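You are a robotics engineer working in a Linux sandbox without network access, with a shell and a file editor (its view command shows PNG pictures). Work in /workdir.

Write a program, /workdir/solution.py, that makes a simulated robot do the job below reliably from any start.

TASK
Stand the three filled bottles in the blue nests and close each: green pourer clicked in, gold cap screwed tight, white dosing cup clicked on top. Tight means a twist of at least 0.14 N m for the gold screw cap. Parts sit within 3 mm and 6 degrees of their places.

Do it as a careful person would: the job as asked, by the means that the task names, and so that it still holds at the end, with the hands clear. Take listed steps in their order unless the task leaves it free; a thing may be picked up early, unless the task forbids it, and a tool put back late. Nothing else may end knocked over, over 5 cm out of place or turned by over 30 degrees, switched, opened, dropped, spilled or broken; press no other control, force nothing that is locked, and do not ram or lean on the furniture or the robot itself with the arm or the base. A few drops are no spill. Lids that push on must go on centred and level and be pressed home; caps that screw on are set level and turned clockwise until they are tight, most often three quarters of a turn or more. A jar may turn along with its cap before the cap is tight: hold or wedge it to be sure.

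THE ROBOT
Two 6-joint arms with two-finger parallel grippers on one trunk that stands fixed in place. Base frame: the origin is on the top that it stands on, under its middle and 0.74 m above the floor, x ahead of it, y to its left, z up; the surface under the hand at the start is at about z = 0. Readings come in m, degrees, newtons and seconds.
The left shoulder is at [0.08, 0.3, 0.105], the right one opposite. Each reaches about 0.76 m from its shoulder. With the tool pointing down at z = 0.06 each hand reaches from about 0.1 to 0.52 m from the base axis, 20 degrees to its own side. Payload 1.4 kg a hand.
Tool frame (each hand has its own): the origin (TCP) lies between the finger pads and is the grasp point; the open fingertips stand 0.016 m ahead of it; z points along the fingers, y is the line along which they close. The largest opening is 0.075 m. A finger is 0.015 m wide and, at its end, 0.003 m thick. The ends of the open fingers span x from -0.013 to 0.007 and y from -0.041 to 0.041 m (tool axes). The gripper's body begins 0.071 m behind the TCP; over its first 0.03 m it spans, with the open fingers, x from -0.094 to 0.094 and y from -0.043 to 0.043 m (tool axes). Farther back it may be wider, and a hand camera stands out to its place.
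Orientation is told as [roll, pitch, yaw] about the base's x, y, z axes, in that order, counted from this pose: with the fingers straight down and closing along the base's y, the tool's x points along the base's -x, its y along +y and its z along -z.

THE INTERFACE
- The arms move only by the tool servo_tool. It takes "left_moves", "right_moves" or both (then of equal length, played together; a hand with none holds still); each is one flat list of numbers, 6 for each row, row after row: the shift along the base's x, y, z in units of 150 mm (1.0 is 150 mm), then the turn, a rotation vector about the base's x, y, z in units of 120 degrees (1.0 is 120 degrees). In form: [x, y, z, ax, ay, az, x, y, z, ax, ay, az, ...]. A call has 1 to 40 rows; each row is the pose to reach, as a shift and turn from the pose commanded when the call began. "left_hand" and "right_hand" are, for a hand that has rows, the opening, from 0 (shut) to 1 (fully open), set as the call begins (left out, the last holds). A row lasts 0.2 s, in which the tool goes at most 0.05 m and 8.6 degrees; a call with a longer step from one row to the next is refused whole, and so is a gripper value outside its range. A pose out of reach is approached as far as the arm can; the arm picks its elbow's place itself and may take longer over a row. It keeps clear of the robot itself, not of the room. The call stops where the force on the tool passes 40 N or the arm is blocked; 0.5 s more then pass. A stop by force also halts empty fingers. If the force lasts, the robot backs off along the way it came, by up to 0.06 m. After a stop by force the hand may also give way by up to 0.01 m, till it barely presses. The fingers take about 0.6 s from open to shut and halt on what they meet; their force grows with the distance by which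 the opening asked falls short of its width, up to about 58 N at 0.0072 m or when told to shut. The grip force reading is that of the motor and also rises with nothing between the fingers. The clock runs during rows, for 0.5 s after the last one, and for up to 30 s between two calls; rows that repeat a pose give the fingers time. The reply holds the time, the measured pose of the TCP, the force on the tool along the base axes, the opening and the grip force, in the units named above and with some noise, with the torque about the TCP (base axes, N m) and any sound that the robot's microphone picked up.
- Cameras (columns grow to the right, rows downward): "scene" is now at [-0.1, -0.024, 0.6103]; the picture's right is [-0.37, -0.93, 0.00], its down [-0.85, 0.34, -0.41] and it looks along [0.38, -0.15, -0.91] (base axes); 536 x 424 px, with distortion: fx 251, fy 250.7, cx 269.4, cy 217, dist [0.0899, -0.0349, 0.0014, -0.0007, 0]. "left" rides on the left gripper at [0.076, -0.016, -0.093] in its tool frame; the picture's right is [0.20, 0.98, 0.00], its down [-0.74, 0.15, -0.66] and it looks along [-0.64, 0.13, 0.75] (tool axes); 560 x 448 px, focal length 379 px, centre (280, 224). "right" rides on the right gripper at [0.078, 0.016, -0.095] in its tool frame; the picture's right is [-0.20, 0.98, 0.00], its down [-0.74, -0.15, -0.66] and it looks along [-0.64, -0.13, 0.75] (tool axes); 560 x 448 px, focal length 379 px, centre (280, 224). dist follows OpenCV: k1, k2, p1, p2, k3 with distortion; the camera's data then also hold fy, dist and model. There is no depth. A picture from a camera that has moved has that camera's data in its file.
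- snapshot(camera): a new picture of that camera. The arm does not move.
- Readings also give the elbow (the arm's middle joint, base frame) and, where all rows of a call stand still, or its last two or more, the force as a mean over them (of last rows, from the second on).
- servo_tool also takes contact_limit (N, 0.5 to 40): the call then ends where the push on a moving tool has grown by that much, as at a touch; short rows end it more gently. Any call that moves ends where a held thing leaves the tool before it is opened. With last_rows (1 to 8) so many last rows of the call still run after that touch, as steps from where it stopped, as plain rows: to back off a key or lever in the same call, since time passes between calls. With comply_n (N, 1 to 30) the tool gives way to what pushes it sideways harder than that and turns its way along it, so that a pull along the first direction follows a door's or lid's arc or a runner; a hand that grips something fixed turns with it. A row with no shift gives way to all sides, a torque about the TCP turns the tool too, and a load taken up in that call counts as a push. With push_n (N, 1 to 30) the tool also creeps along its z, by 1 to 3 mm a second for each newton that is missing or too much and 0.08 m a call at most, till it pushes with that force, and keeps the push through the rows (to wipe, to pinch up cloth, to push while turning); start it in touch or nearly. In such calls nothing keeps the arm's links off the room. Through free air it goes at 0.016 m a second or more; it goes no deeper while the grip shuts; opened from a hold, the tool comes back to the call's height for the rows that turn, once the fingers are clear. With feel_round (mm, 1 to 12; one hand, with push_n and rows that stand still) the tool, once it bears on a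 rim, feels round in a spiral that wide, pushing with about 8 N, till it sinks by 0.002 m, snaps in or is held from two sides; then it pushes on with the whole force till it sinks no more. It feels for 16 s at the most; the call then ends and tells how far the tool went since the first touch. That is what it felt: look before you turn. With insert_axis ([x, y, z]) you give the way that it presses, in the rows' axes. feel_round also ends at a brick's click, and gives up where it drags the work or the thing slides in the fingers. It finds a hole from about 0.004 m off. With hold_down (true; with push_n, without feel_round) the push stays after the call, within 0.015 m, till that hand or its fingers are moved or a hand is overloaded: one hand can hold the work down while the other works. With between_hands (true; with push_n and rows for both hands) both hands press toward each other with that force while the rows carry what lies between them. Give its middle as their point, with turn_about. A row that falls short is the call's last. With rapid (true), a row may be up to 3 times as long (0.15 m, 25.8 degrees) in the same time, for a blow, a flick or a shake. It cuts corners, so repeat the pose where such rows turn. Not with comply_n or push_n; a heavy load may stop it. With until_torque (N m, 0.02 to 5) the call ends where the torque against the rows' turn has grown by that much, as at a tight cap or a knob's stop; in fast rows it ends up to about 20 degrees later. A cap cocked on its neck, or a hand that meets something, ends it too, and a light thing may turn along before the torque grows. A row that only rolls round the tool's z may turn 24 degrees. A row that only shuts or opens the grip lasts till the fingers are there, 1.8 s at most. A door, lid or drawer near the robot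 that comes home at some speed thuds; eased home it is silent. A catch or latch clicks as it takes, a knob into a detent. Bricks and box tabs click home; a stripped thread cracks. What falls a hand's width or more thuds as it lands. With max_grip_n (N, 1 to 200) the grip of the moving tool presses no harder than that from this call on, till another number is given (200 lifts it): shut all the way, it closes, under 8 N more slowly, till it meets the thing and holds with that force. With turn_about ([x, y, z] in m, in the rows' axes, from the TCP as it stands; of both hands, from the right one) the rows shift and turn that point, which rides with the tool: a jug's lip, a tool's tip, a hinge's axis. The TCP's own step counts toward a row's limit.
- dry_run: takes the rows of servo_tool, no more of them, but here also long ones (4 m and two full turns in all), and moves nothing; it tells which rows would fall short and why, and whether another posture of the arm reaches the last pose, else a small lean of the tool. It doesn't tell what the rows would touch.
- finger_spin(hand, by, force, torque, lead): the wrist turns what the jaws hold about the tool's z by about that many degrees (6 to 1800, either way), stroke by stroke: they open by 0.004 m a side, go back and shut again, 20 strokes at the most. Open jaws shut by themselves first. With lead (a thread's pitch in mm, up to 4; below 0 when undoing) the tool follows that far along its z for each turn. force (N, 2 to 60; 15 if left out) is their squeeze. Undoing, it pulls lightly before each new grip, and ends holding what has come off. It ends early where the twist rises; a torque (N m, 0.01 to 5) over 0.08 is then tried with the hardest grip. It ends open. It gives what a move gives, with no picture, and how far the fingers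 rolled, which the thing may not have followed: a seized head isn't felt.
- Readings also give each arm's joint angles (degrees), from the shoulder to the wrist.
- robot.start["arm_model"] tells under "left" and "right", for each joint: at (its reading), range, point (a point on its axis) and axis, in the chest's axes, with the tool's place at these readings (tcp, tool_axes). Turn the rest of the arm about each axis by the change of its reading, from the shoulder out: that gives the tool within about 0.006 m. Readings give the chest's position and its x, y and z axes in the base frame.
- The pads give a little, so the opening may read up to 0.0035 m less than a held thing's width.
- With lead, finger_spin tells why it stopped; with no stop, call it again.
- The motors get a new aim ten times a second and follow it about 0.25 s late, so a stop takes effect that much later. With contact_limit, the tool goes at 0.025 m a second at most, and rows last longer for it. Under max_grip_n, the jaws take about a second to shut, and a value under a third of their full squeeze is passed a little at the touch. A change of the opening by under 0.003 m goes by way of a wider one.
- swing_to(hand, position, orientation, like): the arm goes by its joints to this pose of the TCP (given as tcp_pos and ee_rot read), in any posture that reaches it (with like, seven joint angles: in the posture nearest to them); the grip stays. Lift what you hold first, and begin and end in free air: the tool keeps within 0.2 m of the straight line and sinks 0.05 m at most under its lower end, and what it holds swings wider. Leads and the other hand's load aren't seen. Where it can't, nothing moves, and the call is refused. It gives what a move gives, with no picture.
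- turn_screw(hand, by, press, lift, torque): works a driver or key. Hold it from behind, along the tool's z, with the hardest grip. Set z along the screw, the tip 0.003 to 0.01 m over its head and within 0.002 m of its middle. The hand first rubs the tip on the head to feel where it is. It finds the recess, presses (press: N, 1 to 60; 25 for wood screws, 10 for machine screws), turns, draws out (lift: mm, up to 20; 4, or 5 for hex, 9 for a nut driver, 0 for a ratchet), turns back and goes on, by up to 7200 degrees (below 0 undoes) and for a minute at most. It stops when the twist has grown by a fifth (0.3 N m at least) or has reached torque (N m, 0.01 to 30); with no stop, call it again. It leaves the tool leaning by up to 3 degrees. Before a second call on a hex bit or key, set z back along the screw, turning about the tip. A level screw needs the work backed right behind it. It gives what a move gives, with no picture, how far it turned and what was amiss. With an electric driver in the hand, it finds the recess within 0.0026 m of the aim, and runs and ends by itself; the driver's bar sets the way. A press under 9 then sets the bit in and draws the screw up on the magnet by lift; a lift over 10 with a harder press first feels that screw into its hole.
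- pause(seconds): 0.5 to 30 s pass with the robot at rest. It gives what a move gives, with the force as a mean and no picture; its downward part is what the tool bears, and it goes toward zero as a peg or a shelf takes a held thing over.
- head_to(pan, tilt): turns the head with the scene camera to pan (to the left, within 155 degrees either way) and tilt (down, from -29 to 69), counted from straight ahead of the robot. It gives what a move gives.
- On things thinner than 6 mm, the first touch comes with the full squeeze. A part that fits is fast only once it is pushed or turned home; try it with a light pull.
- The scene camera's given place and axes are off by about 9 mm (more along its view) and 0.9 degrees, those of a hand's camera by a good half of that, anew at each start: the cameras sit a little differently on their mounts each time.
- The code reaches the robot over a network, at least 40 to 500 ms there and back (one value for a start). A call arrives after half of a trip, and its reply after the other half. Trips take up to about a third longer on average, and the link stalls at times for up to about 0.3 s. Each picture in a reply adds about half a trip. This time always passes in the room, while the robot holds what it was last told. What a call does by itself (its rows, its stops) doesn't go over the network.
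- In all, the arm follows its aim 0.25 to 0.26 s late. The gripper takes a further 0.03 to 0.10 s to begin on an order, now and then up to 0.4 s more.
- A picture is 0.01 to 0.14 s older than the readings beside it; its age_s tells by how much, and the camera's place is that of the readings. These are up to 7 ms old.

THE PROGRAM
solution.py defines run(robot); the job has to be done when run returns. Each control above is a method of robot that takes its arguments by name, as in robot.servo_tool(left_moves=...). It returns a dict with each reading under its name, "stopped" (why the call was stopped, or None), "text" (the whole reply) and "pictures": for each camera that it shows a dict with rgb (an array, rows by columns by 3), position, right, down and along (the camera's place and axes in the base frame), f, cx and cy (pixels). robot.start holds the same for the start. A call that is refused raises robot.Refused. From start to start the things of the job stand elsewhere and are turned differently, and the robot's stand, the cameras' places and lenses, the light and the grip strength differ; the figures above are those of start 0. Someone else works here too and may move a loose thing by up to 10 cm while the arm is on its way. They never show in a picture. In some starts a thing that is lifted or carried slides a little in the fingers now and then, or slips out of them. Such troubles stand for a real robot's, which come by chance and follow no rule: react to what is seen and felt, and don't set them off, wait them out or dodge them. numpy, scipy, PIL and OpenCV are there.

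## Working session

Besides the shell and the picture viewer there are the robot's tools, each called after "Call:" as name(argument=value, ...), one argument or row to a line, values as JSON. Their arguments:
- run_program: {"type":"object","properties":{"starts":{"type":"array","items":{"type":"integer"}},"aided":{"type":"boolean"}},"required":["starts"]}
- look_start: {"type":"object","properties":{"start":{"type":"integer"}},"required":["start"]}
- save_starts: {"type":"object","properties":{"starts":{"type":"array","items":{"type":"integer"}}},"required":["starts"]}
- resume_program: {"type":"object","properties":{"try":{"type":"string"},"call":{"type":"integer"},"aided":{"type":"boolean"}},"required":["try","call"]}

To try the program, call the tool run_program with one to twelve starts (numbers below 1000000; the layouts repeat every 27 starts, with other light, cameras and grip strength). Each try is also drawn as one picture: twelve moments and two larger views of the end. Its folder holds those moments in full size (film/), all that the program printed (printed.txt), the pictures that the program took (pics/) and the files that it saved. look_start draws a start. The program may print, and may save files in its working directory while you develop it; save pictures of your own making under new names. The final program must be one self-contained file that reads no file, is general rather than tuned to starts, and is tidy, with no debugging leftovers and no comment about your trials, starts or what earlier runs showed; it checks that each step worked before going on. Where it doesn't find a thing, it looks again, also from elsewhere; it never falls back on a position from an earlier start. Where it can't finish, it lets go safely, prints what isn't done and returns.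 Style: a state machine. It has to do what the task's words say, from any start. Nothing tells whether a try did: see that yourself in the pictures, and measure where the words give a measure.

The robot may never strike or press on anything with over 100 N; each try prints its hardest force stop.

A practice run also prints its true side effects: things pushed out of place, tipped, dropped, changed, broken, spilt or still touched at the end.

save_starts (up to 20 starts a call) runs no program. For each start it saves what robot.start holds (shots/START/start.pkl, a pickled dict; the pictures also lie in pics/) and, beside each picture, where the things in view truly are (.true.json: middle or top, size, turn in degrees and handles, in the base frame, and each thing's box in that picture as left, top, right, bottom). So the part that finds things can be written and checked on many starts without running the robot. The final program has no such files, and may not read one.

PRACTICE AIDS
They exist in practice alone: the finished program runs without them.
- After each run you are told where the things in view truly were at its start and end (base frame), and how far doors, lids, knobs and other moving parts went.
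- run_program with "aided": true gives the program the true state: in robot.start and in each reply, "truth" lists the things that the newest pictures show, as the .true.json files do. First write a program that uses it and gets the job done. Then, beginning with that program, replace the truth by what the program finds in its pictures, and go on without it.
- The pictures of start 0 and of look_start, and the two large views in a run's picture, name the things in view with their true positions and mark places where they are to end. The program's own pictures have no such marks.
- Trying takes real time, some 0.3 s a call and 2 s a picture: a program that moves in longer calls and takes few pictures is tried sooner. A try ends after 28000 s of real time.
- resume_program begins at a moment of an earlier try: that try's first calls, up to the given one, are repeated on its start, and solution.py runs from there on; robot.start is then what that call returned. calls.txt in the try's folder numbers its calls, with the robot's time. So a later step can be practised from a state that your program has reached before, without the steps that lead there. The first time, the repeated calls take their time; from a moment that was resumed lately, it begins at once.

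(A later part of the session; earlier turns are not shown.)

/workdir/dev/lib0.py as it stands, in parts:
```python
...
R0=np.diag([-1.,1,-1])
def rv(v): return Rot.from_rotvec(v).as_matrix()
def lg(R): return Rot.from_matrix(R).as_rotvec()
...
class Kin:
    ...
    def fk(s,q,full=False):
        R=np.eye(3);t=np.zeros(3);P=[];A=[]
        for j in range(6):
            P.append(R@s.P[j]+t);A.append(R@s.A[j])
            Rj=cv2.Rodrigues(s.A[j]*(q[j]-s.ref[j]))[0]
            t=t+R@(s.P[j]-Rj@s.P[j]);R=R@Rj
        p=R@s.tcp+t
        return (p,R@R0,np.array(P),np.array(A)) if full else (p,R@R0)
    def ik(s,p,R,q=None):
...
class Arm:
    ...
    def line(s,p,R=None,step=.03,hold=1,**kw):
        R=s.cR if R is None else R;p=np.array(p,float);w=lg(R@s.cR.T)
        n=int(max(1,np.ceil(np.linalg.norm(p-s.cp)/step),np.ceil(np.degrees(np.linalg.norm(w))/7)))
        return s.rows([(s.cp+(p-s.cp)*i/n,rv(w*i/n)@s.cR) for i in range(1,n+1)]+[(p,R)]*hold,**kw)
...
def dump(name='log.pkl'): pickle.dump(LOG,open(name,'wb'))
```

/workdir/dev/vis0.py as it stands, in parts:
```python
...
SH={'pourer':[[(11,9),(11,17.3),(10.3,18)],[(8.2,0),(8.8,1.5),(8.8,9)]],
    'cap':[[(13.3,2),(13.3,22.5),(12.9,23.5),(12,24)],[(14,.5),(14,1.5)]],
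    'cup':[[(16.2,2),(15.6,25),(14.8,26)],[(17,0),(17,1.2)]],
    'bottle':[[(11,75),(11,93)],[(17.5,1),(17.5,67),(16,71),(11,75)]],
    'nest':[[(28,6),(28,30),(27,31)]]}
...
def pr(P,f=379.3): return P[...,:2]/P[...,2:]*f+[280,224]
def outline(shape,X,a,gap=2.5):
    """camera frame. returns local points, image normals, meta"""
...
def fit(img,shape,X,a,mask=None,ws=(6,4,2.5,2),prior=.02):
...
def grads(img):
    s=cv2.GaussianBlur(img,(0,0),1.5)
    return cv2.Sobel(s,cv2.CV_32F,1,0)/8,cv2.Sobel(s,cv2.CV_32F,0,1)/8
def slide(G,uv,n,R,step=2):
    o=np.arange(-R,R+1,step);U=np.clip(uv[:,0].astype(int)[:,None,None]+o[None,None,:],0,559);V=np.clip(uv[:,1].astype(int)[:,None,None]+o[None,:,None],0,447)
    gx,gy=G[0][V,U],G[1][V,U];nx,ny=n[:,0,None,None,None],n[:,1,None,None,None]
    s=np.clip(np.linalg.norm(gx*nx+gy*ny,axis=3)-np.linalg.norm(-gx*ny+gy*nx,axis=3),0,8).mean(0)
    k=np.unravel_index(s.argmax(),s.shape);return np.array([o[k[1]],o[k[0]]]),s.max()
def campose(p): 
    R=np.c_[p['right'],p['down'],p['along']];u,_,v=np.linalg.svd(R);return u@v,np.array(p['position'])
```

View /workdir/dev/m0.png

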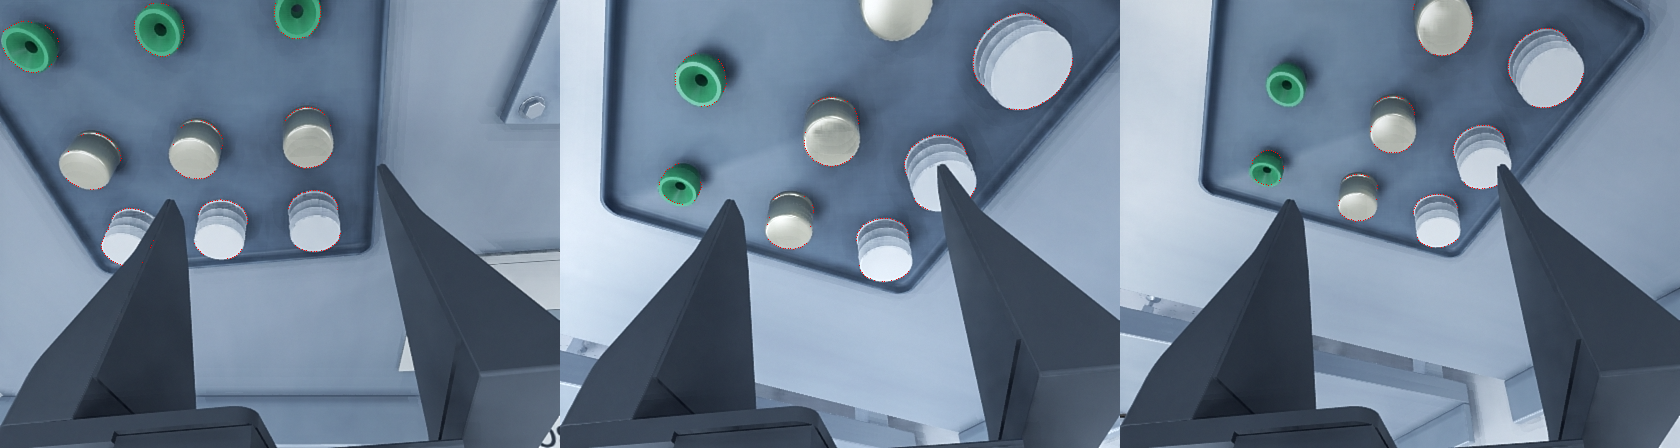

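```bash
cd /workdir; cat > dev/c2.py <<'EOF'
import sys;sys.path.insert(0,'/workdir/dev')
from vis0 import *
from scipy.optimize import least_squares
O,res=pickle.load(open('dev/c1.pkl','rb'))
kinds=['pourer','cap','cup'];cur={k:[np.array(p,float) for p in SH[k]] for k in kinds}
x0=np.concatenate([p.ravel() for k in kinds for p in cur[k]]);nd=len(x0)
def unpack(x):
    o={};i=0
    for k in kinds:
        o[k]=[]
        for p in cur[k]: o[k].append(x[i:i+p.size].reshape(p.shape));i+=p.size
    return o
def pts(sh,m):
    Ls=[np.vstack([np.c_[CS*r,np.full(64,z)] for r,z in p])*1e-3 for p in sh];off=np.r_[0,np.cumsum([len(l) for l in Ls])];L=np.vstack(Ls);o=off[m[:,0].astype(int)]
    return L[o+m[:,1].astype(int)]*(1-m[:,3:])+L[o+m[:,2].astype(int)]*m[:,3:]
res=[r for r in res if abs(r['d']['right_joint angles'][0]+30)>.5]
for r in res:r['x']=np.zeros(6)
xd=x0.copy();ci=np.zeros(4+18)
def resid(r,x,sh,ci):
    R=rv(x[:3])@r['R'];t=r['t']+x[3:];o=[]
    for i,k,b in r['ob']:
        P=R.T@(O[i][1]+np.r_[ci[4+2*i:6+2*i]*1e-3,0]-t)+pts(sh[k],b['m'])@b['F'].T
        u=P[:,:2]/P[:,2:];u=u*(1+ci[3]*.01*(u**2).sum(1,keepdims=True))
        o.append(((u*(379.3+ci[0])+[280+ci[1],224+ci[2]]-b['e'])*b['n']).sum(1)*np.sqrt(b['W']))
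    return np.concatenate(o)
for it in range(6):
    sh=unpack(xd);H=np.zeros((nd+22,nd+22));g=np.zeros(nd+22);S=[];rms=[]
    for r in res:
        r['x']=least_squares(lambda x:resid(r,x,sh,ci),r['x'],loss='soft_l1',f_scale=.3,x_scale=.01).x
        e=resid(r,r['x'],sh,ci);w=1/np.sqrt(1+(e/.4)**2);rms.append(np.sqrt(np.mean(e**2)))
        Jp=np.array([(resid(r,r['x']+d*1e-5,sh,ci)-e)/1e-5 for d in np.eye(6)]).T*w[:,None]
        Jd=np.array([(resid(r,r['x'],unpack(xd+d[:nd]*.01),ci+d[nd:]*.01)-e)/.01 for d in np.eye(nd+22)]).T*w[:,None]
        Q=np.linalg.qr(Jp)[0];Jd-=Q@(Q.T@Jd);H+=Jd.T@Jd;g+=Jd.T@(e*w)
    pw=np.r_[np.full(nd,3.),[1e4,1e4,1e4,1e4] if len(sys.argv)>1 else [.01]*4,np.full(18,300.)];z=np.r_[xd,ci];z0=np.r_[x0,np.zeros(22)]
    z-=np.linalg.solve(H+np.diag(pw),g+pw*(z-z0));xd,ci=z[:nd],z[nd:]
    print(np.median(rms),ci[:4])
    sh=unpack(xd)
    for r in res:
        r['x']=least_squares(lambda x:resid(r,x,sh,ci),r['x'],loss='soft_l1',f_scale=.3,x_scale=.01).x
        R=rv(r['x'][:3])@r['R'];t=r['t']+r['x'][3:]
        if it<5:r['ob']=[(i,k,fit(r['img'],sh[k],R.T@(O[i][1]-t),R[2],r['mask'],ws=(3,2,2))) for i,k,b in r['ob']]
for k in kinds:print(k,[p.round(2).tolist() for p in sh[k]])
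print(ci[4:].round(2))
for r in res:
    x=r['x'];tcp=np.array(r['d']['right_tcp_pos']);dt=rv(x[:3])@(tcp-r['t'])+r['t']+x[3:]-tcp
    print(len(r['ob']),np.delete(r['d']['right_joint angles'],2),'rot',np.degrees(x[:3]).round(2),'tcp',(dt*1e3).round(1),np.sqrt(np.mean(resid(r,x,sh,ci)**2)).round(2))
pickle.dump([(r['d'],r['R'],r['t'],r['x']) for r in res],open('dev/c2.pkl','wb'))
EOF
time python3 dev/c2.py
```

```text
0.8955579361996652 [-0.0146  0.2591  1.6756 -0.0508]
0.3542441563339291 [-1.2187 -0.1849  0.1978  0.0166]
0.3125547412906604 [-1.2555 -0.319  -0.1541  0.0474]
0.24699163350048584 [-1.494  -0.1627 -0.5463 -0.0329]
0.2029937683577372 [-1.6833  0.0448 -0.8943 -0.024 ]
0.19734661650520935 [-1.4832  0.1741 -0.6942 -0.0401]
pourer [[[10.62, 8.65], [10.35, 17.34], [9.99, 17.67]], [[7.78, -0.23], [8.74, 1.5], [8.84, 9.0]]]
cap [[[13.64, 1.99], [13.81, 22.75], [12.82, 23.33], [11.89, 23.67]], [[13.48, 1.5], [14.22, 2.56]]]
cup [[[17.55, 2.03], [16.91, 24.48], [15.95, 25.4]], [[18.01, 0.18], [17.0, 1.2]]]
[-0.01  0.01  0.03 -0.01 -0.02 -0.01 -0.06 -0.02  0.08  0.01 -0.03 -0.   -0.03  0.02  0.07  0.   -0.03 -0.  ]
8 [-60.1   5.4  93.3  81.6  90.2  -0.4] rot [ 0.37 -0.84  1.86] tcp [-4.   0.8 -1.2] 0.16
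8 [-50.2   4.9 100.9  74.5  90.1  -0.3] rot [ 0.42 -0.74  1.9 ] tcp [-3.6  1.6 -0.5] 0.15
9 [-42.1   0.7 105.2  74.3  90.  -51.9] rot [-0.07 -0.88  1.86] tcp [-5.3 -1.5 -0.4] 0.18
5 [-57.6   0.5 105.2  74.2  90.   52. ] rot [ 0.6  -0.51  2.2 ] tcp [1.8 1.2 2.1] 0.26
6 [-45.1  16.2  96.3  67.8  90.1   0.3] rot [ 0.65 -0.88  1.91] tcp [-3.9  1.8  0.2] 0.2
5 [-45.2  -0.2 115.1  65.7  90.    0. ] rot [ 0.32 -0.66  1.92] tcp [-2.8  2.6  0.1] 0.17
7 [-50.2  16.3  83.   81.   90.3  -0.5] rot [ 0.41 -0.54  1.84] tcp [-3.8  1.1 -0.5] 0.3
7 [-50.2  16.1  92.   71.9  90.3  -0.5] rot [ 0.56 -0.71  1.91] tcp [-3.9  1.7 -0.9] 0.17
7 [-50.   16.1  83.6  80.2  90.3  -0.3] rot [ 0.37 -0.62  1.94] tcp [-3.3  1.1 -0.7] 0.31
6 [-50.2  32.6  70.5  86.6  90.   -0.1] rot [ 0.84 -0.42  1.86] tcp [-1.7 -0.3 -0. ] 0.4
5 [-50.2  34.1  68.6  87.5  89.9  -0.1] rot [ 1.18 -0.46  2.16] tcp [-2.  -0.7  0.1] 0.4
8 [-49.9 -18.4 114.4  64.8  90.2   0.1] rot [-0.03 -0.22  1.96] tcp [-4.1  2.8 -0.7] 0.15
9 [-50.1 -44.4 129.6  60.5  90.1  -0.2] rot [-0.56 -0.07  1.6 ] tcp [-4.7  2.9 -0.8] 0.17
6 [-58.6   5.4  94.9  74.8  89.6  -0.8] rot [ 0.3  -0.75  2.16] tcp [-3.   2.1 -1.3] 0.15
8 [-41.4   6.1  94.5  74.9  89.9   0.7] rot [ 0.39 -0.6   1.96] tcp [-4.2  1.2  0.2] 0.25
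7 [-45.7   4.8  95.7  76.1  87.3 -40.4] rot [-0.06 -0.58  2.11] tcp [-4.9 -0.2 -0.6] 0.16
5 [-43.5   0.7 100.1  78.2  85.8 -83.1] rot [-0.37 -0.77  1.79] tcp [-5.7 -3.5  0.1] 0.15
7 [-45.6   4.   96.5  76.3  86.9 -41.1] rot [ 0.06 -0.71  2.13] tcp [-5.1  0.2 -0.5] 0.15
8 [-49.7   5.6  94.7  75.2  90.   -0.1] rot [ 0.44 -0.66  2.14] tcp [-2.9  2.5 -0.6] 0.19
6 [-54.    4.6  96.   76.   92.7  40.7] rot [ 0.77 -0.29  2.18] tcp [1.5 2.3 1.4] 0.26
5 [-56.3   1.1  99.6  78.7  94.2  83. ] rot [ 1.04 -0.17  1.83] tcp [ 4.7 -1.3  1.6] 0.42
8 [-49.9   5.6  95.   74.9  90.3   0.5] rot [ 0.36 -0.63  1.82] tcp [-4.1  1.5 -0.5] 0.18
8 [-57.9   6.7  94.7  75.6  74.9  -7. ] rot [-0.3  -0.82  2.08] tcp [-4.1  1.5 -0.2] 0.22
8 [-50.2   6.2  94.4  75.2  89.7  -0.1] rot [ 0.37 -0.58  1.88] tcp [-3.8  1.6 -0.6] 0.19
8 [-42.    6.9  94.4  76.  105.    6.8] rot [ 0.97 -0.48  1.82] tcp [-3.5  2.4 -0.8] 0.28
7 [-50.    6.   94.6  75.   90.1   0. ] rot [ 0.25 -0.42  2.09] tcp [-2.9  2.3 -0.2] 0.26
6 [-49.9 -29.7 147.2  22.8  90.   -0.2] rot [-0.46  0.39  1.42] tcp [-4.3  4.4 -1.3] 0.28
real	0m17.600s
user	0m17.672s
sys	0m0.124s
```

```bash
cd /workdir; cat > dev/c3.py <<'EOF'
import sys;sys.path.insert(0,'/workdir/dev')
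from vis0 import *
from scipy.optimize import least_squares
D=pickle.load(open('dev/c2.pkl','rb'));k=Kin('right')
rows=[]
for d,R,t,x in D:
    q=np.radians(np.delete(d['right_joint angles'],2));p,T=k.fk(q)
    Rr=Rot.from_euler('xyz',d['right_ee_rot'],degrees=True).as_matrix()@R0;pp=np.array(d['right_tcp_pos'])
    rows.append((q,R,t,rv(x[:3])@R,t+x[3:]))
    print(((p-pp)*1e3).round(1),np.degrees(lg(T@Rr.T)).round(2),(Rr.T@(t-pp)*1e3).round(1),(Rr.T@R)[:,2],end=' | ' if len(rows)%2 else '\n')
def tau(q):
    p,R,P,A=k.fk(q,True);C=[P[0],(P[1]+P[2])/2,(P[2]+P[3])/2,P[4],P[5],P[5]+R[:,2]*.05];m=[0,1.2,1.,.45,.4,.7]
    return np.array([sum(A[j]@np.cross(C[i]-P[j],[0,0,-9.8*m[i]]) for i in range(j,6)) for j in range(6)])
def f(x,use):
    o=[]
    for q,R,t,Rm,tm in rows:
        p,T=k.fk(q);p2,T2=k.fk(q+x[:6]+x[12:18]*tau(q)*use)
        Rc=T2@rv(x[6:9])@T.T@R;tc=p2+T2@(T.T@(t-p)+x[9:12])
        X=np.array([.25,-.54,.01]);o.append(np.r_[np.degrees(lg(Rc@Rm.T))/.15,(Rc.T@(X-tc)-Rm.T@(X-tm))*1e3/.4])
    return np.r_[np.ravel(o),x/.03]
for use in (0,1):
    s=least_squares(f,np.zeros(18),args=(use,),loss='soft_l1');x=s.x;e=s.fun[:-18].reshape(-1,6)*([.15]*3+[.4]*3)
    print('\n',np.degrees(x[:9]).round(2),x[9:12]*1e3,np.degrees(x[12:]),e.std(0))
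for r,q in zip(e,rows):print(np.degrees(q[0]).round(0),r.round(2))
print(tau(rows[0][0]))
EOF
python3 dev/c3.py
```

```text
[ 0.4 -0.1  0.2] [-0.08 -0.05 -0.  ] [ 77.6  16.8 -95.1] [-0.6443 -0.1322  0.7533] | [-0.5 -0.3 -0.1] [-0.06  0.08  0.  ] [ 77.5  16.1 -95.2] [-0.644  -0.1323  0.7535]
[ 0.2 -0.2  0.2] [-0.03 -0.08  0.  ] [ 77.6  15.8 -95.1] [-0.6443 -0.1326  0.7532] | [-0.2  0.2  0.2] [-0.08 -0.05  0.1 ] [ 78.3  16.  -94.9] [-0.6438 -0.1302  0.754 ]
[-0.1 -0.4  0. ] [-0.  0.  0.] [ 77.5  16.5 -95.1] [-0.6436 -0.1311  0.754 ] | [ 0.2 -0.2 -0.1] [ 0.  0. -0.] [ 77.6  16.9 -95.2] [-0.6441 -0.1304  0.7538]
[ 0.1 -0.4 -0.1] [ 0. -0. -0.] [ 77.4  16.4 -95. ] [-0.6435 -0.1312  0.7541] | [-0.1 -0.3  0.2] [ 0.  0. -0.] [ 77.6  16.3 -95.6] [-0.6437 -0.1312  0.7539]
[ 0.2 -0.2 -0.1] [ 0.  0. -0.] [ 77.4  16.4 -95.1] [-0.6438 -0.1319  0.7538] | [-0.  -0.1  0.2] [ 0.01 -0.01 -0.1 ] [ 77.7  16.7 -95.2] [-0.6439 -0.1328  0.7535]
[-0.   0.1  0.1] [ 0.01 -0.01  0.1 ] [ 77.5  16.3 -95.2] [-0.6444 -0.1318  0.7532] | [ 0.  -0.3 -0.1] [ 0.02 -0.03  0.01] [ 77.3  16.3 -94.9] [-0.6445 -0.1307  0.7533]
[-0.2 -0.1  0.3] [-0.02  0.02  0.02] [ 77.8  16.3 -95.5] [-0.6439 -0.1303  0.7539] | [ 0.3  0.1 -0. ] [ 0.01 -0.03  0.01] [ 77.7  16.6 -95.2] [-0.6437 -0.1318  0.7539]
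[-0.1 -0.3 -0.1] [-0.1  -0.04 -0.01] [ 77.9  16.5 -94.9] [-0.6445 -0.1319  0.7531] | [-0.2 -0.1 -0.2] [ 0.05  0.06 -0.01] [ 77.5  16.3 -94.7] [-0.6438 -0.1311  0.7538]
[-0.1 -0.2  0.3] [-0.08 -0.05 -0.05] [ 77.6  15.9 -95.1] [-0.6436 -0.1329  0.7538] | [ 0.  -0.1 -0.1] [ 0.03 -0.05 -0.02] [ 77.5  16.2 -95. ] [-0.6446 -0.1319  0.7531]
[ 0.2  0.1 -0. ] [-0.01  0.01 -0.  ] [ 77.6  16.4 -95.1] [-0.6433 -0.1322  0.7541] | [0.  0.1 0. ] [ 0.06  0.02 -0.09] [ 77.7  16.3 -95.1] [-0.6431 -0.1323  0.7542]
[ 0.2 -0.4  0.3] [-0.09 -0.02 -0.02] [ 78.2  16.4 -95.2] [-0.6429 -0.1312  0.7546] | [-0.2  0.1  0. ] [-0.04  0.05 -0.01] [ 77.8  16.6 -95.3] [-0.6436 -0.1316  0.754 ]
[ 0.1 -0.2  0.5] [-0.12 -0.01 -0.02] [ 77.6  16.7 -95. ] [-0.6441 -0.1315  0.7536] | [-0.1  0.   0.3] [-0.08 -0.06 -0.1 ] [ 77.9  16.7 -95.1] [-0.6438 -0.1325  0.7537]
[ 0.   0.1 -0.3] [0.05 0.03 0.01] [ 77.6  16.4 -95. ] [-0.644  -0.1312  0.7537] | [ 0.2  0.  -0. ] [ 0. -0. -0.] [ 77.4  16.2 -94.9] [-0.6434 -0.1311  0.7542]
[-0.1  0.1 -0. ] [ 0.02 -0.02 -0.02] [ 77.5  16.4 -94.9] [-0.6441 -0.131   0.7537] | 
 [-0.89  0.39  0.59 -0.98 -0.88 -1.38  0.12 -0.   -1.42] [ 5.2374 -0.0136 -4.668 ] [0. 0. 0. 0. 0. 0.] [0.2445 0.2947 0.1658 0.6736 0.6914 0.5491]

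 [-0.87 -0.65  0.88 -1.14 -0.84 -1.38  0.06  0.27 -1.39] [ 3.9779 -0.1304 -4.0475] [0.     0.0863 0.0035 0.2192 0.1694 0.    ] [0.1938 0.3071 0.1638 0.6562 0.5506 0.5046]
[-60.   5.  93.  82.  90.  -0.] [-0.06  0.12  0.04 -1.81 -0.29  1.35]
[-50.   5. 101.  74.  90.  -0.] [ 0.    0.08 -0.   -0.75 -0.29  0.54]
[-42.   1. 105.  74.  90. -52.] [ 0.29  0.26  0.05 -0.86  0.16 -0.05]
[-58.   0. 105.  74.  90.  52.] [-0.24 -0.45 -0.3  -0.07  0.56 -0.41]
[-45.  16.  96.  68.  90.   0.] [-0.08  0.35 -0.01  0.38  0.16 -0.27]
[-45.  -0. 115.  66.  90.   0.] [ 0.11 -0.03 -0.02  0.19 -0.03  0.18]
[-50.  16.  83.  81.  90.  -0.] [ 0.12 -0.03  0.06 -0.85 -0.13  0.03]
[-50.  16.  92.  72.  90.  -0.] [-0.03  0.15 -0.01 -0.07 -0.37  0.29]
[-50.  16.  84.  80.  90.  -0.] [ 0.16  0.06 -0.04 -0.16  0.1   0.49]
[-50.  33.  70.  87.  90.  -0.] [ 0.04 -0.45 -0.13  0.17  1.36 -0.33]
[-50.  34.  69.  88.  90.  -0.] [-0.28 -0.42 -0.44 -0.16  1.31 -0.64]
[-50. -18. 114.  65.  90.   0.] [-0.24  0.24  0.04 -0.19 -0.48 -0.13]
[-50. -44. 130.  60.  90.  -0.] [-0.32  0.56  0.25 -1.1   0.81 -0.29]
[-59.   5.  95.  75.  90.  -1.] [-0.08  0.27 -0.2   0.56 -0.62  0.75]
[-41.   6.  94.  75.  90.   1.] [-0.01  0.2  -0.   -0.38  0.18 -0.25]
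[-46.   5.  96.  76.  87. -40.] [ 0.15  0.06 -0.17  0.3   0.15  0.33]
[-44.   1. 100.  78.  86. -83.] [ 0.28 -0.03  0.11  0.39 -0.53 -1.17]
[-46.   4.  96.  76.  87. -41.] [ 0.01  0.16 -0.2   1.09  0.01  0.24]
[-50.   6.  95.  75.  90.  -0.] [-0.13  0.22 -0.18  1.18 -0.63  0.1 ]
[-54.   5.  96.  76.  93.  41.] [-0.27 -0.34 -0.24  0.5   0.04 -1.12]
[-56.   1. 100.  79.  94.  83.] [-0.53 -0.8   0.07  0.32  0.5  -0.05]
[-50.   6.  95.  75.  90.   0.] [-0.04  0.19  0.13 -0.74 -0.21  0.24]
[-58.   7.  95.  76.  75.  -7.] [-0.07 -0.07 -0.17  0.02 -1.01 -0.11]
[-50.   6.  94.  75.  90.  -0.] [-0.06  0.11  0.08 -0.44 -0.39  0.2 ]
[-42.   7.  94.  76. 105.   7.] [-0.    0.5  -0.03 -0.01  0.59  0.03]
[-50.   6.  95.  75.  90.   0.] [ 0.08 -0.03 -0.13  0.36 -0.07 -0.05]
[-50. -30. 147.  23.  90.  -0.] [-0.43  0.42  0.33  0.64  0.35 -0.1 ]
[ 0.      5.9792  5.2123  0.1645 -0.0025 -0.    ]
```

```bash
cd /workdir
python3 -c "
import cv2,numpy as np,pickle
L=[e for e in pickle.load(open('runs/006_start0/log.pkl','rb')) if e.get('tag')=='fingers']
o=[]
for i in (0,3):
    im=L[i]['d']['pictures']['right']['rgb'][140:].astype(float)
    im=(255*(im/255)**.6).astype(np.uint8)
    im=cv2.resize(im,None,fx=2.5,fy=2.5,interpolation=cv2.INTER_CUBIC)
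    for x in range(0,560,40): cv2.line(im,(int(x*2.5),0),(int(x*2.5),12),(255,0,0));cv2.putText(im,str(x),(int(x*2.5),24),0,.45,(255,0,0))
    for y in range(160,448,40): cv2.line(im,(0,int((y-140)*2.5)),(12,int((y-140)*2.5)),(255,0,0));cv2.putText(im,str(y),(14,int((y-140)*2.5)),0,.45,(255,0,0))
    o.append(im)
cv2.imwrite('dev/m0.png',np.vstack(o)[...,::-1])
"
```

```text
(no output)
```

View /workdir/dev/m0.png

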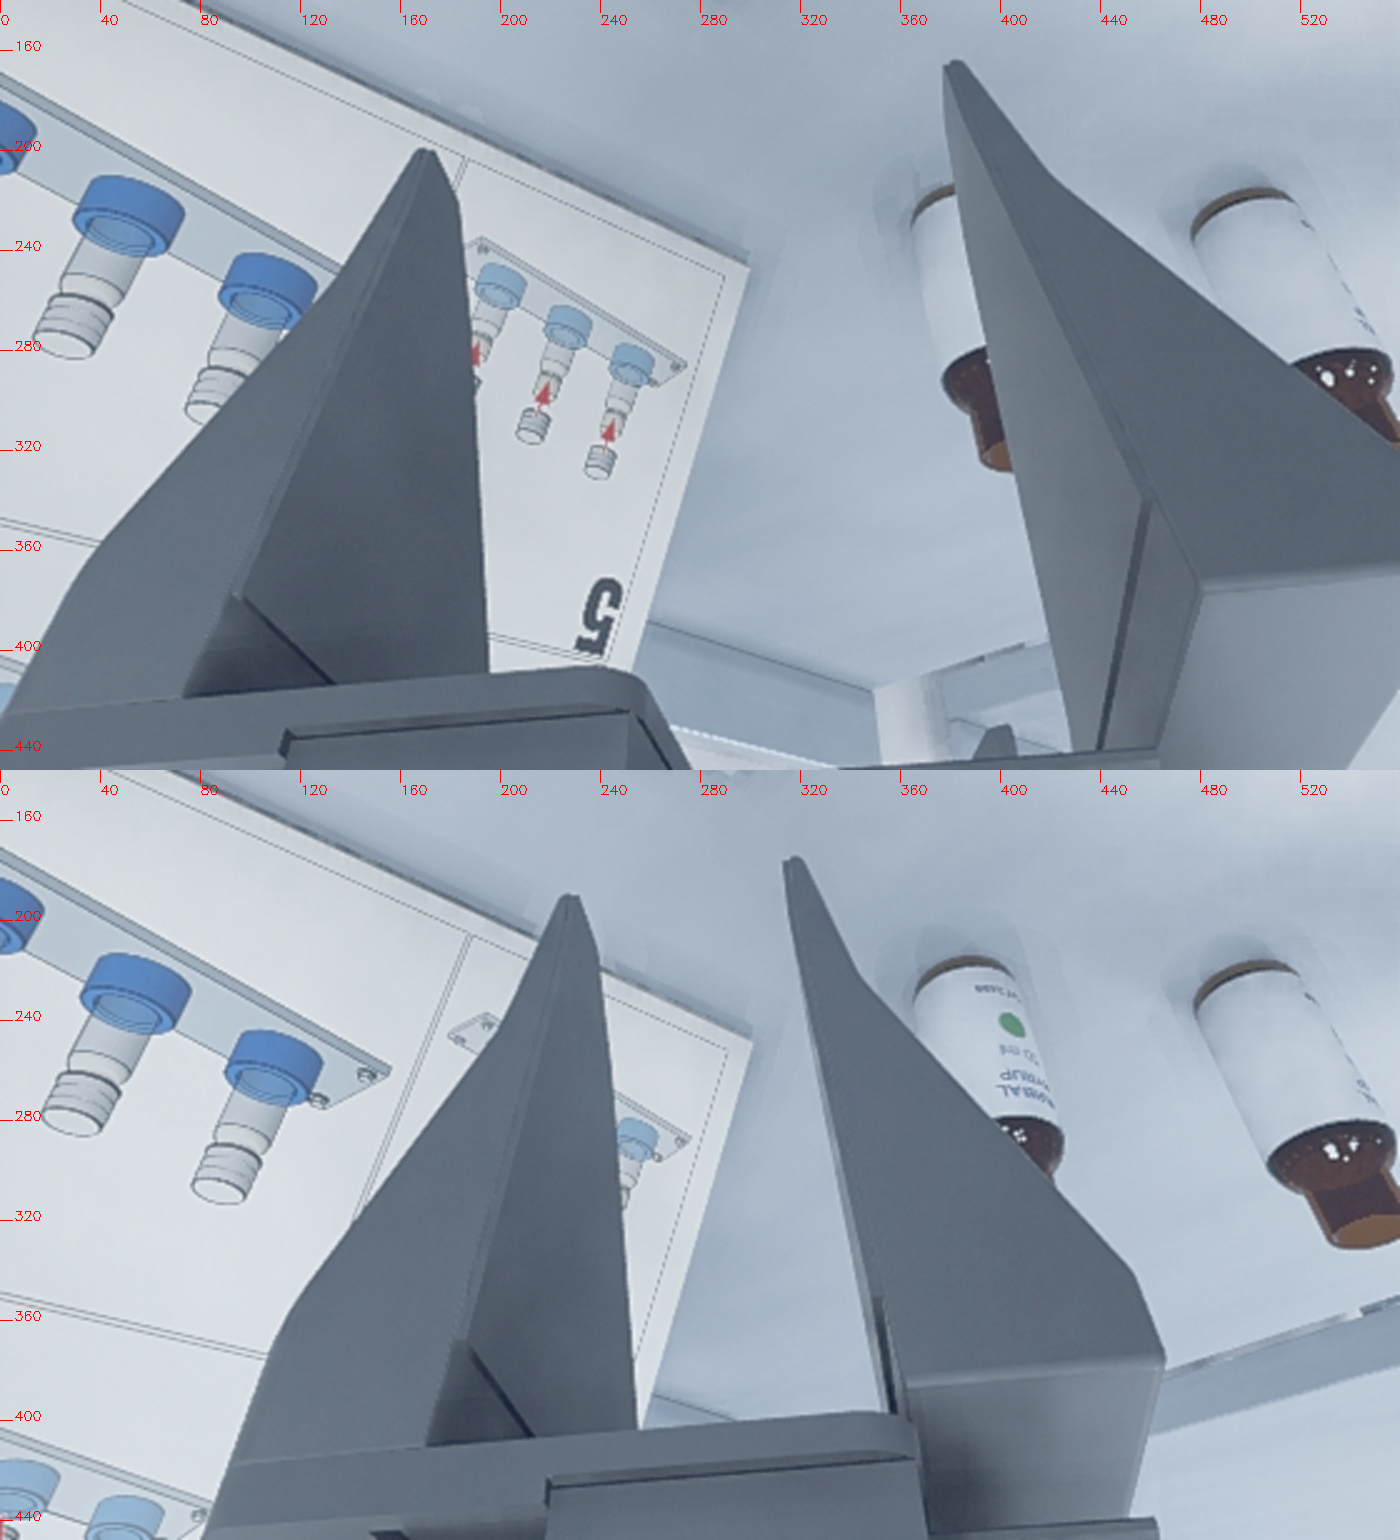

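```bash
cd /workdir; cat > dev/f1.py <<'EOF'
import sys;sys.path.insert(0,'/workdir/dev')
from vis0 import *
from scipy.optimize import least_squares
# nominal mount
def mount(h):
    Rs=[];ts=[]
    for s in range(27):
        d=pickle.load(open(f'shots/{s}/start.pkl','rb'));q=np.radians(np.delete(d[h+'_joint angles'],2));p,T=Kin(h).fk(q);R,t=campose(d['pictures'][h]);Rs.append(T.T@R);ts.append(T.T@(t-p))
    return Rot.from_matrix(Rs).mean().as_matrix(),np.median(ts,0)
def tip(img,u0,v0,r=45):
    g=cv2.GaussianBlur(img.astype(np.float32).mean(2),(0,0),.7);w=g[v0-r:v0+r+25,u0-r:u0+r]
    th=(np.percentile(w,4)+np.percentile(w,70))/2;n,l,st,c=cv2.connectedComponentsWithStats((cv2.resize(w,None,fx=4,fy=4)<th).astype(np.uint8))
    k=1+np.argmax(st[1:,4]);ys,xs=np.nonzero(l==k);m=ys<ys.min()+10
    return np.array([(xs[m].mean()+.5)/4+u0-r,ys.min()/4+v0-r])
def ray(uv,R): return R@np.r_[(np.array(uv)-[280,224])/379.3,1]
if __name__=='__main__':
  for h,g in (('left',[(182,170),(385,205)]),('right',[(175,190),(385,155)])):
    R,t=mount(h);print(h,t,np.degrees(lg(R)),R.T);o=[]
    for s in range(27):
        img=pickle.load(open(f'shots/{s}/start.pkl','rb'))['pictures'][h]['rgb'];a,b=[tip(img,*x) for x in g]
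        ra,rb=ray(a,R),ray(b,R);l=np.linalg.lstsq(np.c_[-ra,rb],[0,.078,0],rcond=None)[0];M=t+(ra*l[0]+rb*l[1])/2;o.append(np.r_[a,b,M*1e3,np.linalg.norm(rb*l[1]-ra*l[0]-[0,.078,0])*1e3])
    o=np.array(o);k=o[:,7]<2.5;print(o[k].mean(0),o[k].std(0),k.sum())
  L=[e for e in pickle.load(open('runs/006_start0/log.pkl','rb')) if e.get('tag')=='fingers']
  for e,w in zip(L[:4],(75,60.3,44.9,30.1)):
    img=e['d']['pictures']['right']['rgb'];print(w,tip(img,int(170+(75-w)*1.3),200,25),tip(img,int(381-(75-w)*1.42),165,25))
  for nm,a,b,sg in [('tipL',(170.4,199.2),(228,189.6),1),('innerfar',(183.6,221.2),(238.8,211.2),1),('knee',(134,248.8),(201.2,242),1),('outer',(34,366),(116,356.8),1),('pad',(94,377.2),(186,368),1),('tipR',(381.6,164),(317.6,174.4),-1),('kneeR',(422,211.2),(343.2,222),-1),('cornerR',(481.2,374.8),(362,386),-1)]:
    ra,rb=ray(a,R),ray(b,R);l=np.linalg.lstsq(np.c_[-ra,rb],[0,.02245*sg,0],rcond=None)[0];print(nm,((t+ra*l[0])*1e3+[0,37.5*sg,0]).round(1))
EOF
python3 dev/f1.py
```

```text
left [ 0.0777 -0.0157 -0.0952] [-34.3382 -27.9786  74.6844] [[ 0.203   0.9792  0.0004]
 [-0.7384  0.1534 -0.6567]
 [-0.6431  0.133   0.7542]]
[165.3492 155.75   386.806  194.2885   5.6219  -0.5829  14.7432   0.3032] [11.2023  9.1835  9.6856  8.5512  4.2939  3.2856  4.7745  0.31  ] 26
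right [ 0.0778  0.0163 -0.0951] [-29.5093 -36.2721  96.8081] [[-0.2029  0.9792  0.0002]
 [-0.7383 -0.1528 -0.657 ]
 [-0.6433 -0.1334  0.7539]]
[169.7295 190.5526 395.1521 150.5      8.074    0.9472  14.0381   0.5055] [ 9.4682  7.4836 16.6627  8.434   5.0396  4.424   7.0526  0.6718] 19
75 [169.9061 199.25  ] [382.5258 164.    ]
60.3 [165.8523 179.75  ] [360.6702 167.5   ]
44.9 [185.7199 190.    ] [339.192 171.   ]
30.1 [227.8182 189.75  ] [317.9825 174.5   ]
tipL [ 1.5 -4.  18.2]
innerfar [-9.2 -2.8 17.5]
knee [ 3.4 -9.3 -8.9]
outer [  2.4 -25.2 -46.5]
pad [  4.   -5.4 -52.3]
tipR [ 1.  -1.  18.3]
kneeR [  2.5   4.6 -10.9]
cornerR [  2.5   2.2 -59.6]
```

```bash
cd /workdir; cat > dev/c4.py <<'EOF'
import sys;sys.path.insert(0,'/workdir/dev')
from vis0 import *
from f1 import mount
from scipy.optimize import least_squares
k=Kin('right');MR,Mt=mount('right')
SH.update({'pourer':[[(10.6,8.7),(10.4,17.4),(10,17.7)],[(7.8,0),(8.75,1.5),(8.8,9)]],'cap':[[(13.7,2),(13.8,22.7),(12.8,23.4)],[(13.5,1),(14.2,2.5)]],'cup':[[(17.55,2),(16.9,24.5),(16,25.4)],[(18,.2),(17,1.2)]],
 'nest':[[(29,6),(29,30),(28,31)]],'hole':[[(18.5,29)]],'bottle':[[(11,75),(11,93)],[(17.5,1),(17.5,67),(16,71),(11,75)]]})
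O,_=pickle.load(open('dev/c1.pkl','rb'));O=[[a,b.copy()] for a,b in O]
O+=[['bottle',np.array(x)] for x in ([.254,.073,0],[.192,.159,0],[.096,.071,0])]
O+=[['nest',np.array([.21,y,0])] for y in (-.31,-.21,-.11)]
th=np.r_[np.radians([-.89,.39,.59,-.98,-.88,-1.38,.12,0,-1.42]),.0052,0,-.0047,0,0,0]
def cam(q,th):
    p,T=k.fk(q+th[:6]+np.r_[0,th[12]*np.sin(q[1]),th[13]*np.sin(q[1]+q[2]),th[14]*np.sin(q[1]+q[2]+q[3]),0,0]);return T@rv(th[6:9])@MR,p+T@(Mt+th[9:12])
V=[]
for run in ['005','006']:
  for n,e in enumerate(pickle.load(open(f'runs/{run}_start0/log.pkl','rb'))):
    if e['kind']=='move': last=e['d'];continue
    p=e['d']['pictures']['right'];R,t=campose(p);T=R@MR.T;q,_=k.ik(t-T@Mt,T,np.radians(np.delete(last['right_joint angles'],2)))
    img=p['rgb'].astype(np.float32);c=cv2.GaussianBlur(img,(0,0),1)
    mask=cv2.dilate(cv2.morphologyEx(((c.max(2)<80)&(c[...,2]>c[...,0]+3)&(c[...,2]<c[...,0]+25)&(np.arange(448)[:,None]>160)).astype(np.uint8),cv2.MORPH_OPEN,np.ones((3,3),np.uint8)),np.ones((7,7),np.uint8))
    V.append(dict(q=q,img=img,mask=mask,moved=run=='006' and last['time_s']>67,x=np.zeros(6),tag=e['tag']))
def pts(sh,m):
    Ls=[np.vstack([np.c_[CS*r,np.full(64,z)] for r,z in p])*1e-3 for p in sh];off=np.r_[0,np.cumsum([len(l) for l in Ls])];L=np.vstack(Ls);o=off[m[:,0].astype(int)]
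    return L[o+m[:,1].astype(int)]*(1-m[:,3:])+L[o+m[:,2].astype(int)]*m[:,3:]
kinds=['nest','hole','bottle'];cur={kk:[np.array(p,float) for p in SH[kk]] for kk in kinds};d0=np.concatenate([p.ravel() for kk in kinds for p in cur[kk]]);nd=len(d0)
def unpack(x):
    o=dict(SH);i=0
    for kk in kinds:
        o[kk]=[]
        for p in cur[kk]: o[kk].append(x[i:i+p.size].reshape(p.shape));i+=p.size
    return o
z=np.r_[th,d0,np.ravel([o[1][:2] for o in O])];z0=z.copy();z0[:15]=0
pw=1/np.r_[np.full(9,.02),np.full(3,.005),np.full(3,.02),np.full(nd,1.),np.full(24,.0002),np.full(6,.01)]**2
def resid(v,x,z):
    R,t=cam(v['q'],z[:15]);R=rv(x[:3])@R;t=t+x[3:];sh=unpack(z[15:15+nd]);XY=z[15+nd:].reshape(-1,2);o=[x[:3]/.004,x[3:]/.0008]
    for i,kk,b in v['ob']:
        P=R.T@(np.r_[XY[i],O[i][1][2]]-t)+pts(sh[kk],b['m'])@b['F'].T;o.append(((pr(P)-b['e'])*b['n']).sum(1)*np.sqrt(b['W'])/1.5)
    return np.concatenate(o)
for it in range(6):
    sh=unpack(z[15:15+nd]);XY=z[15+nd:].reshape(-1,2);H=np.diag(pw);g=pw*(z-z0);rms=[]
    for v in V:
        R,t=cam(v['q'],z[:15]);R=rv(v['x'][:3])@R;t=t+v['x'][3:];G=grads(v['img']);v['ob']=[]
        for i,(kk,X) in enumerate(O):
            X=R.T@(np.r_[XY[i],X[2]]-t)
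            if X[2]<.05 or X[2]>.3 or (np.abs(pr(X+R[2]*(.05 if kk=='bottle' else .01))-[280,224])>[290,235]).any() or (i==9 and v['moved']): continue
            L,n,m,F=outline(sh[kk],X,R[2]);off,s=slide(G,pr(X+L@F.T),n,16 if it<2 else 4);X=X+np.r_[off*X[2]/379.3,0]
            f=fit(v['img'],sh[kk],X,R[2],v['mask'])
            if f['q']>.35: 
                v['ob'].append((i,kk,f))
                if kk=='nest':v['ob'].append((i,'hole',fit(v['img'],sh['hole'],f['X'],R[2],v['mask'],ws=(5,3,2),prior=.002)))
        if not v['ob']:continue
        v['x']=least_squares(lambda x:resid(v,x,z),v['x'],loss='soft_l1',f_scale=.3,x_scale=.01).x
        e=resid(v,v['x'],z);w=1/np.sqrt(1+(e/.5)**2);w[:6]=1;rms.append(np.sqrt(np.mean(e[6:]**2))*1.5)
        Jp=np.array([(resid(v,v['x']+d*1e-5,z)-e)/1e-5 for d in np.eye(6)]).T*w[:,None]
        Jd=np.array([(resid(v,v['x'],z+d*1e-5)-e)/1e-5 for d in np.eye(len(z))]).T*w[:,None]
        Q=np.linalg.qr(Jp)[0];Jd-=Q@(Q.T@Jd);H+=Jd.T@Jd;g+=Jd.T@(e*w)
    z-=np.linalg.solve(H,g);print(np.median(rms),np.max(rms))
sh=unpack(z[15:15+nd])
for kk in kinds:print(kk,[p.round(2).tolist() for p in sh[kk]])
print(np.degrees(z[:9]),z[9:12]*1e3,np.degrees(z[12:15]));print(z[15+nd:].reshape(-1,2)[9:]);print(np.degrees(np.std([v['x'][:3] for v in V],0)),np.std([v['x'][3:] for v in V],0))
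pickle.dump((z[:15],MR,Mt),open('dev/th0.pkl','wb'))
ims=[]
for v in V:
    if any(kk in('nest','bottle') for i,kk,b in v['ob']):
        im=v['img'].astype(np.uint8).copy();R,t=cam(v['q'],z[:15]);R=rv(v['x'][:3])@R;t=t+v['x'][3:]
        for i,kk,b in v['ob']:
            for x in pr(R.T@(np.r_[z[15+nd:].reshape(-1,2)[i],O[i][1][2]]-t)+pts(sh[kk],b['m'])@b['F'].T):
                if 0<=x[0]<560 and 0<=x[1]<448: im[int(x[1]),int(x[0])]=(255,255,0)
        ims.append(im[:330])
print(len(ims));cv2.imwrite('dev/m0.png',np.vstack([np.hstack([ims[1],ims[4],ims[7]]),np.hstack([ims[-11],ims[-10],ims[-8]])])[...,::-1])
EOF
time python3 dev/c4.py
```

```text
0.3942027711559095 0.7817515936868249
0.35255041133279 2.8109579359100545
0.3500918360267702 0.8505276095367309
0.3312054081891799 1.9682841943906033
0.35919639297853284 0.7729961638434887
0.2708821970066698 0.7762101495987144
nest [[[28.09, 6.86], [28.11, 31.57], [27.63, 32.18]]]
hole [[[18.02, 30.87]]]
bottle [[[11.23, 75.02], [9.87, 92.22]], [[17.08, 1.42], [18.09, 66.56], [16.09, 71.38], [11.9, 75.87]]]
[-0.0403 -0.0207 -0.3065 -0.4684 -0.1172 -0.9969 -0.1634  0.0898 -0.904 ] [ 5.3297 -0.1128 -2.177 ] [0.7304 0.433  1.0134]
[[ 0.2542  0.0729]
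 [ 0.1923  0.159 ]
 [ 0.096   0.071 ]
 [ 0.1965 -0.3021]
 [ 0.1965 -0.2018]
 [ 0.1967 -0.1015]]
[0.1346 0.2144 0.1832] [0.001  0.0009 0.0008]
19
real	0m23.983s
user	0m45.776s
sys	0m0.327s
```

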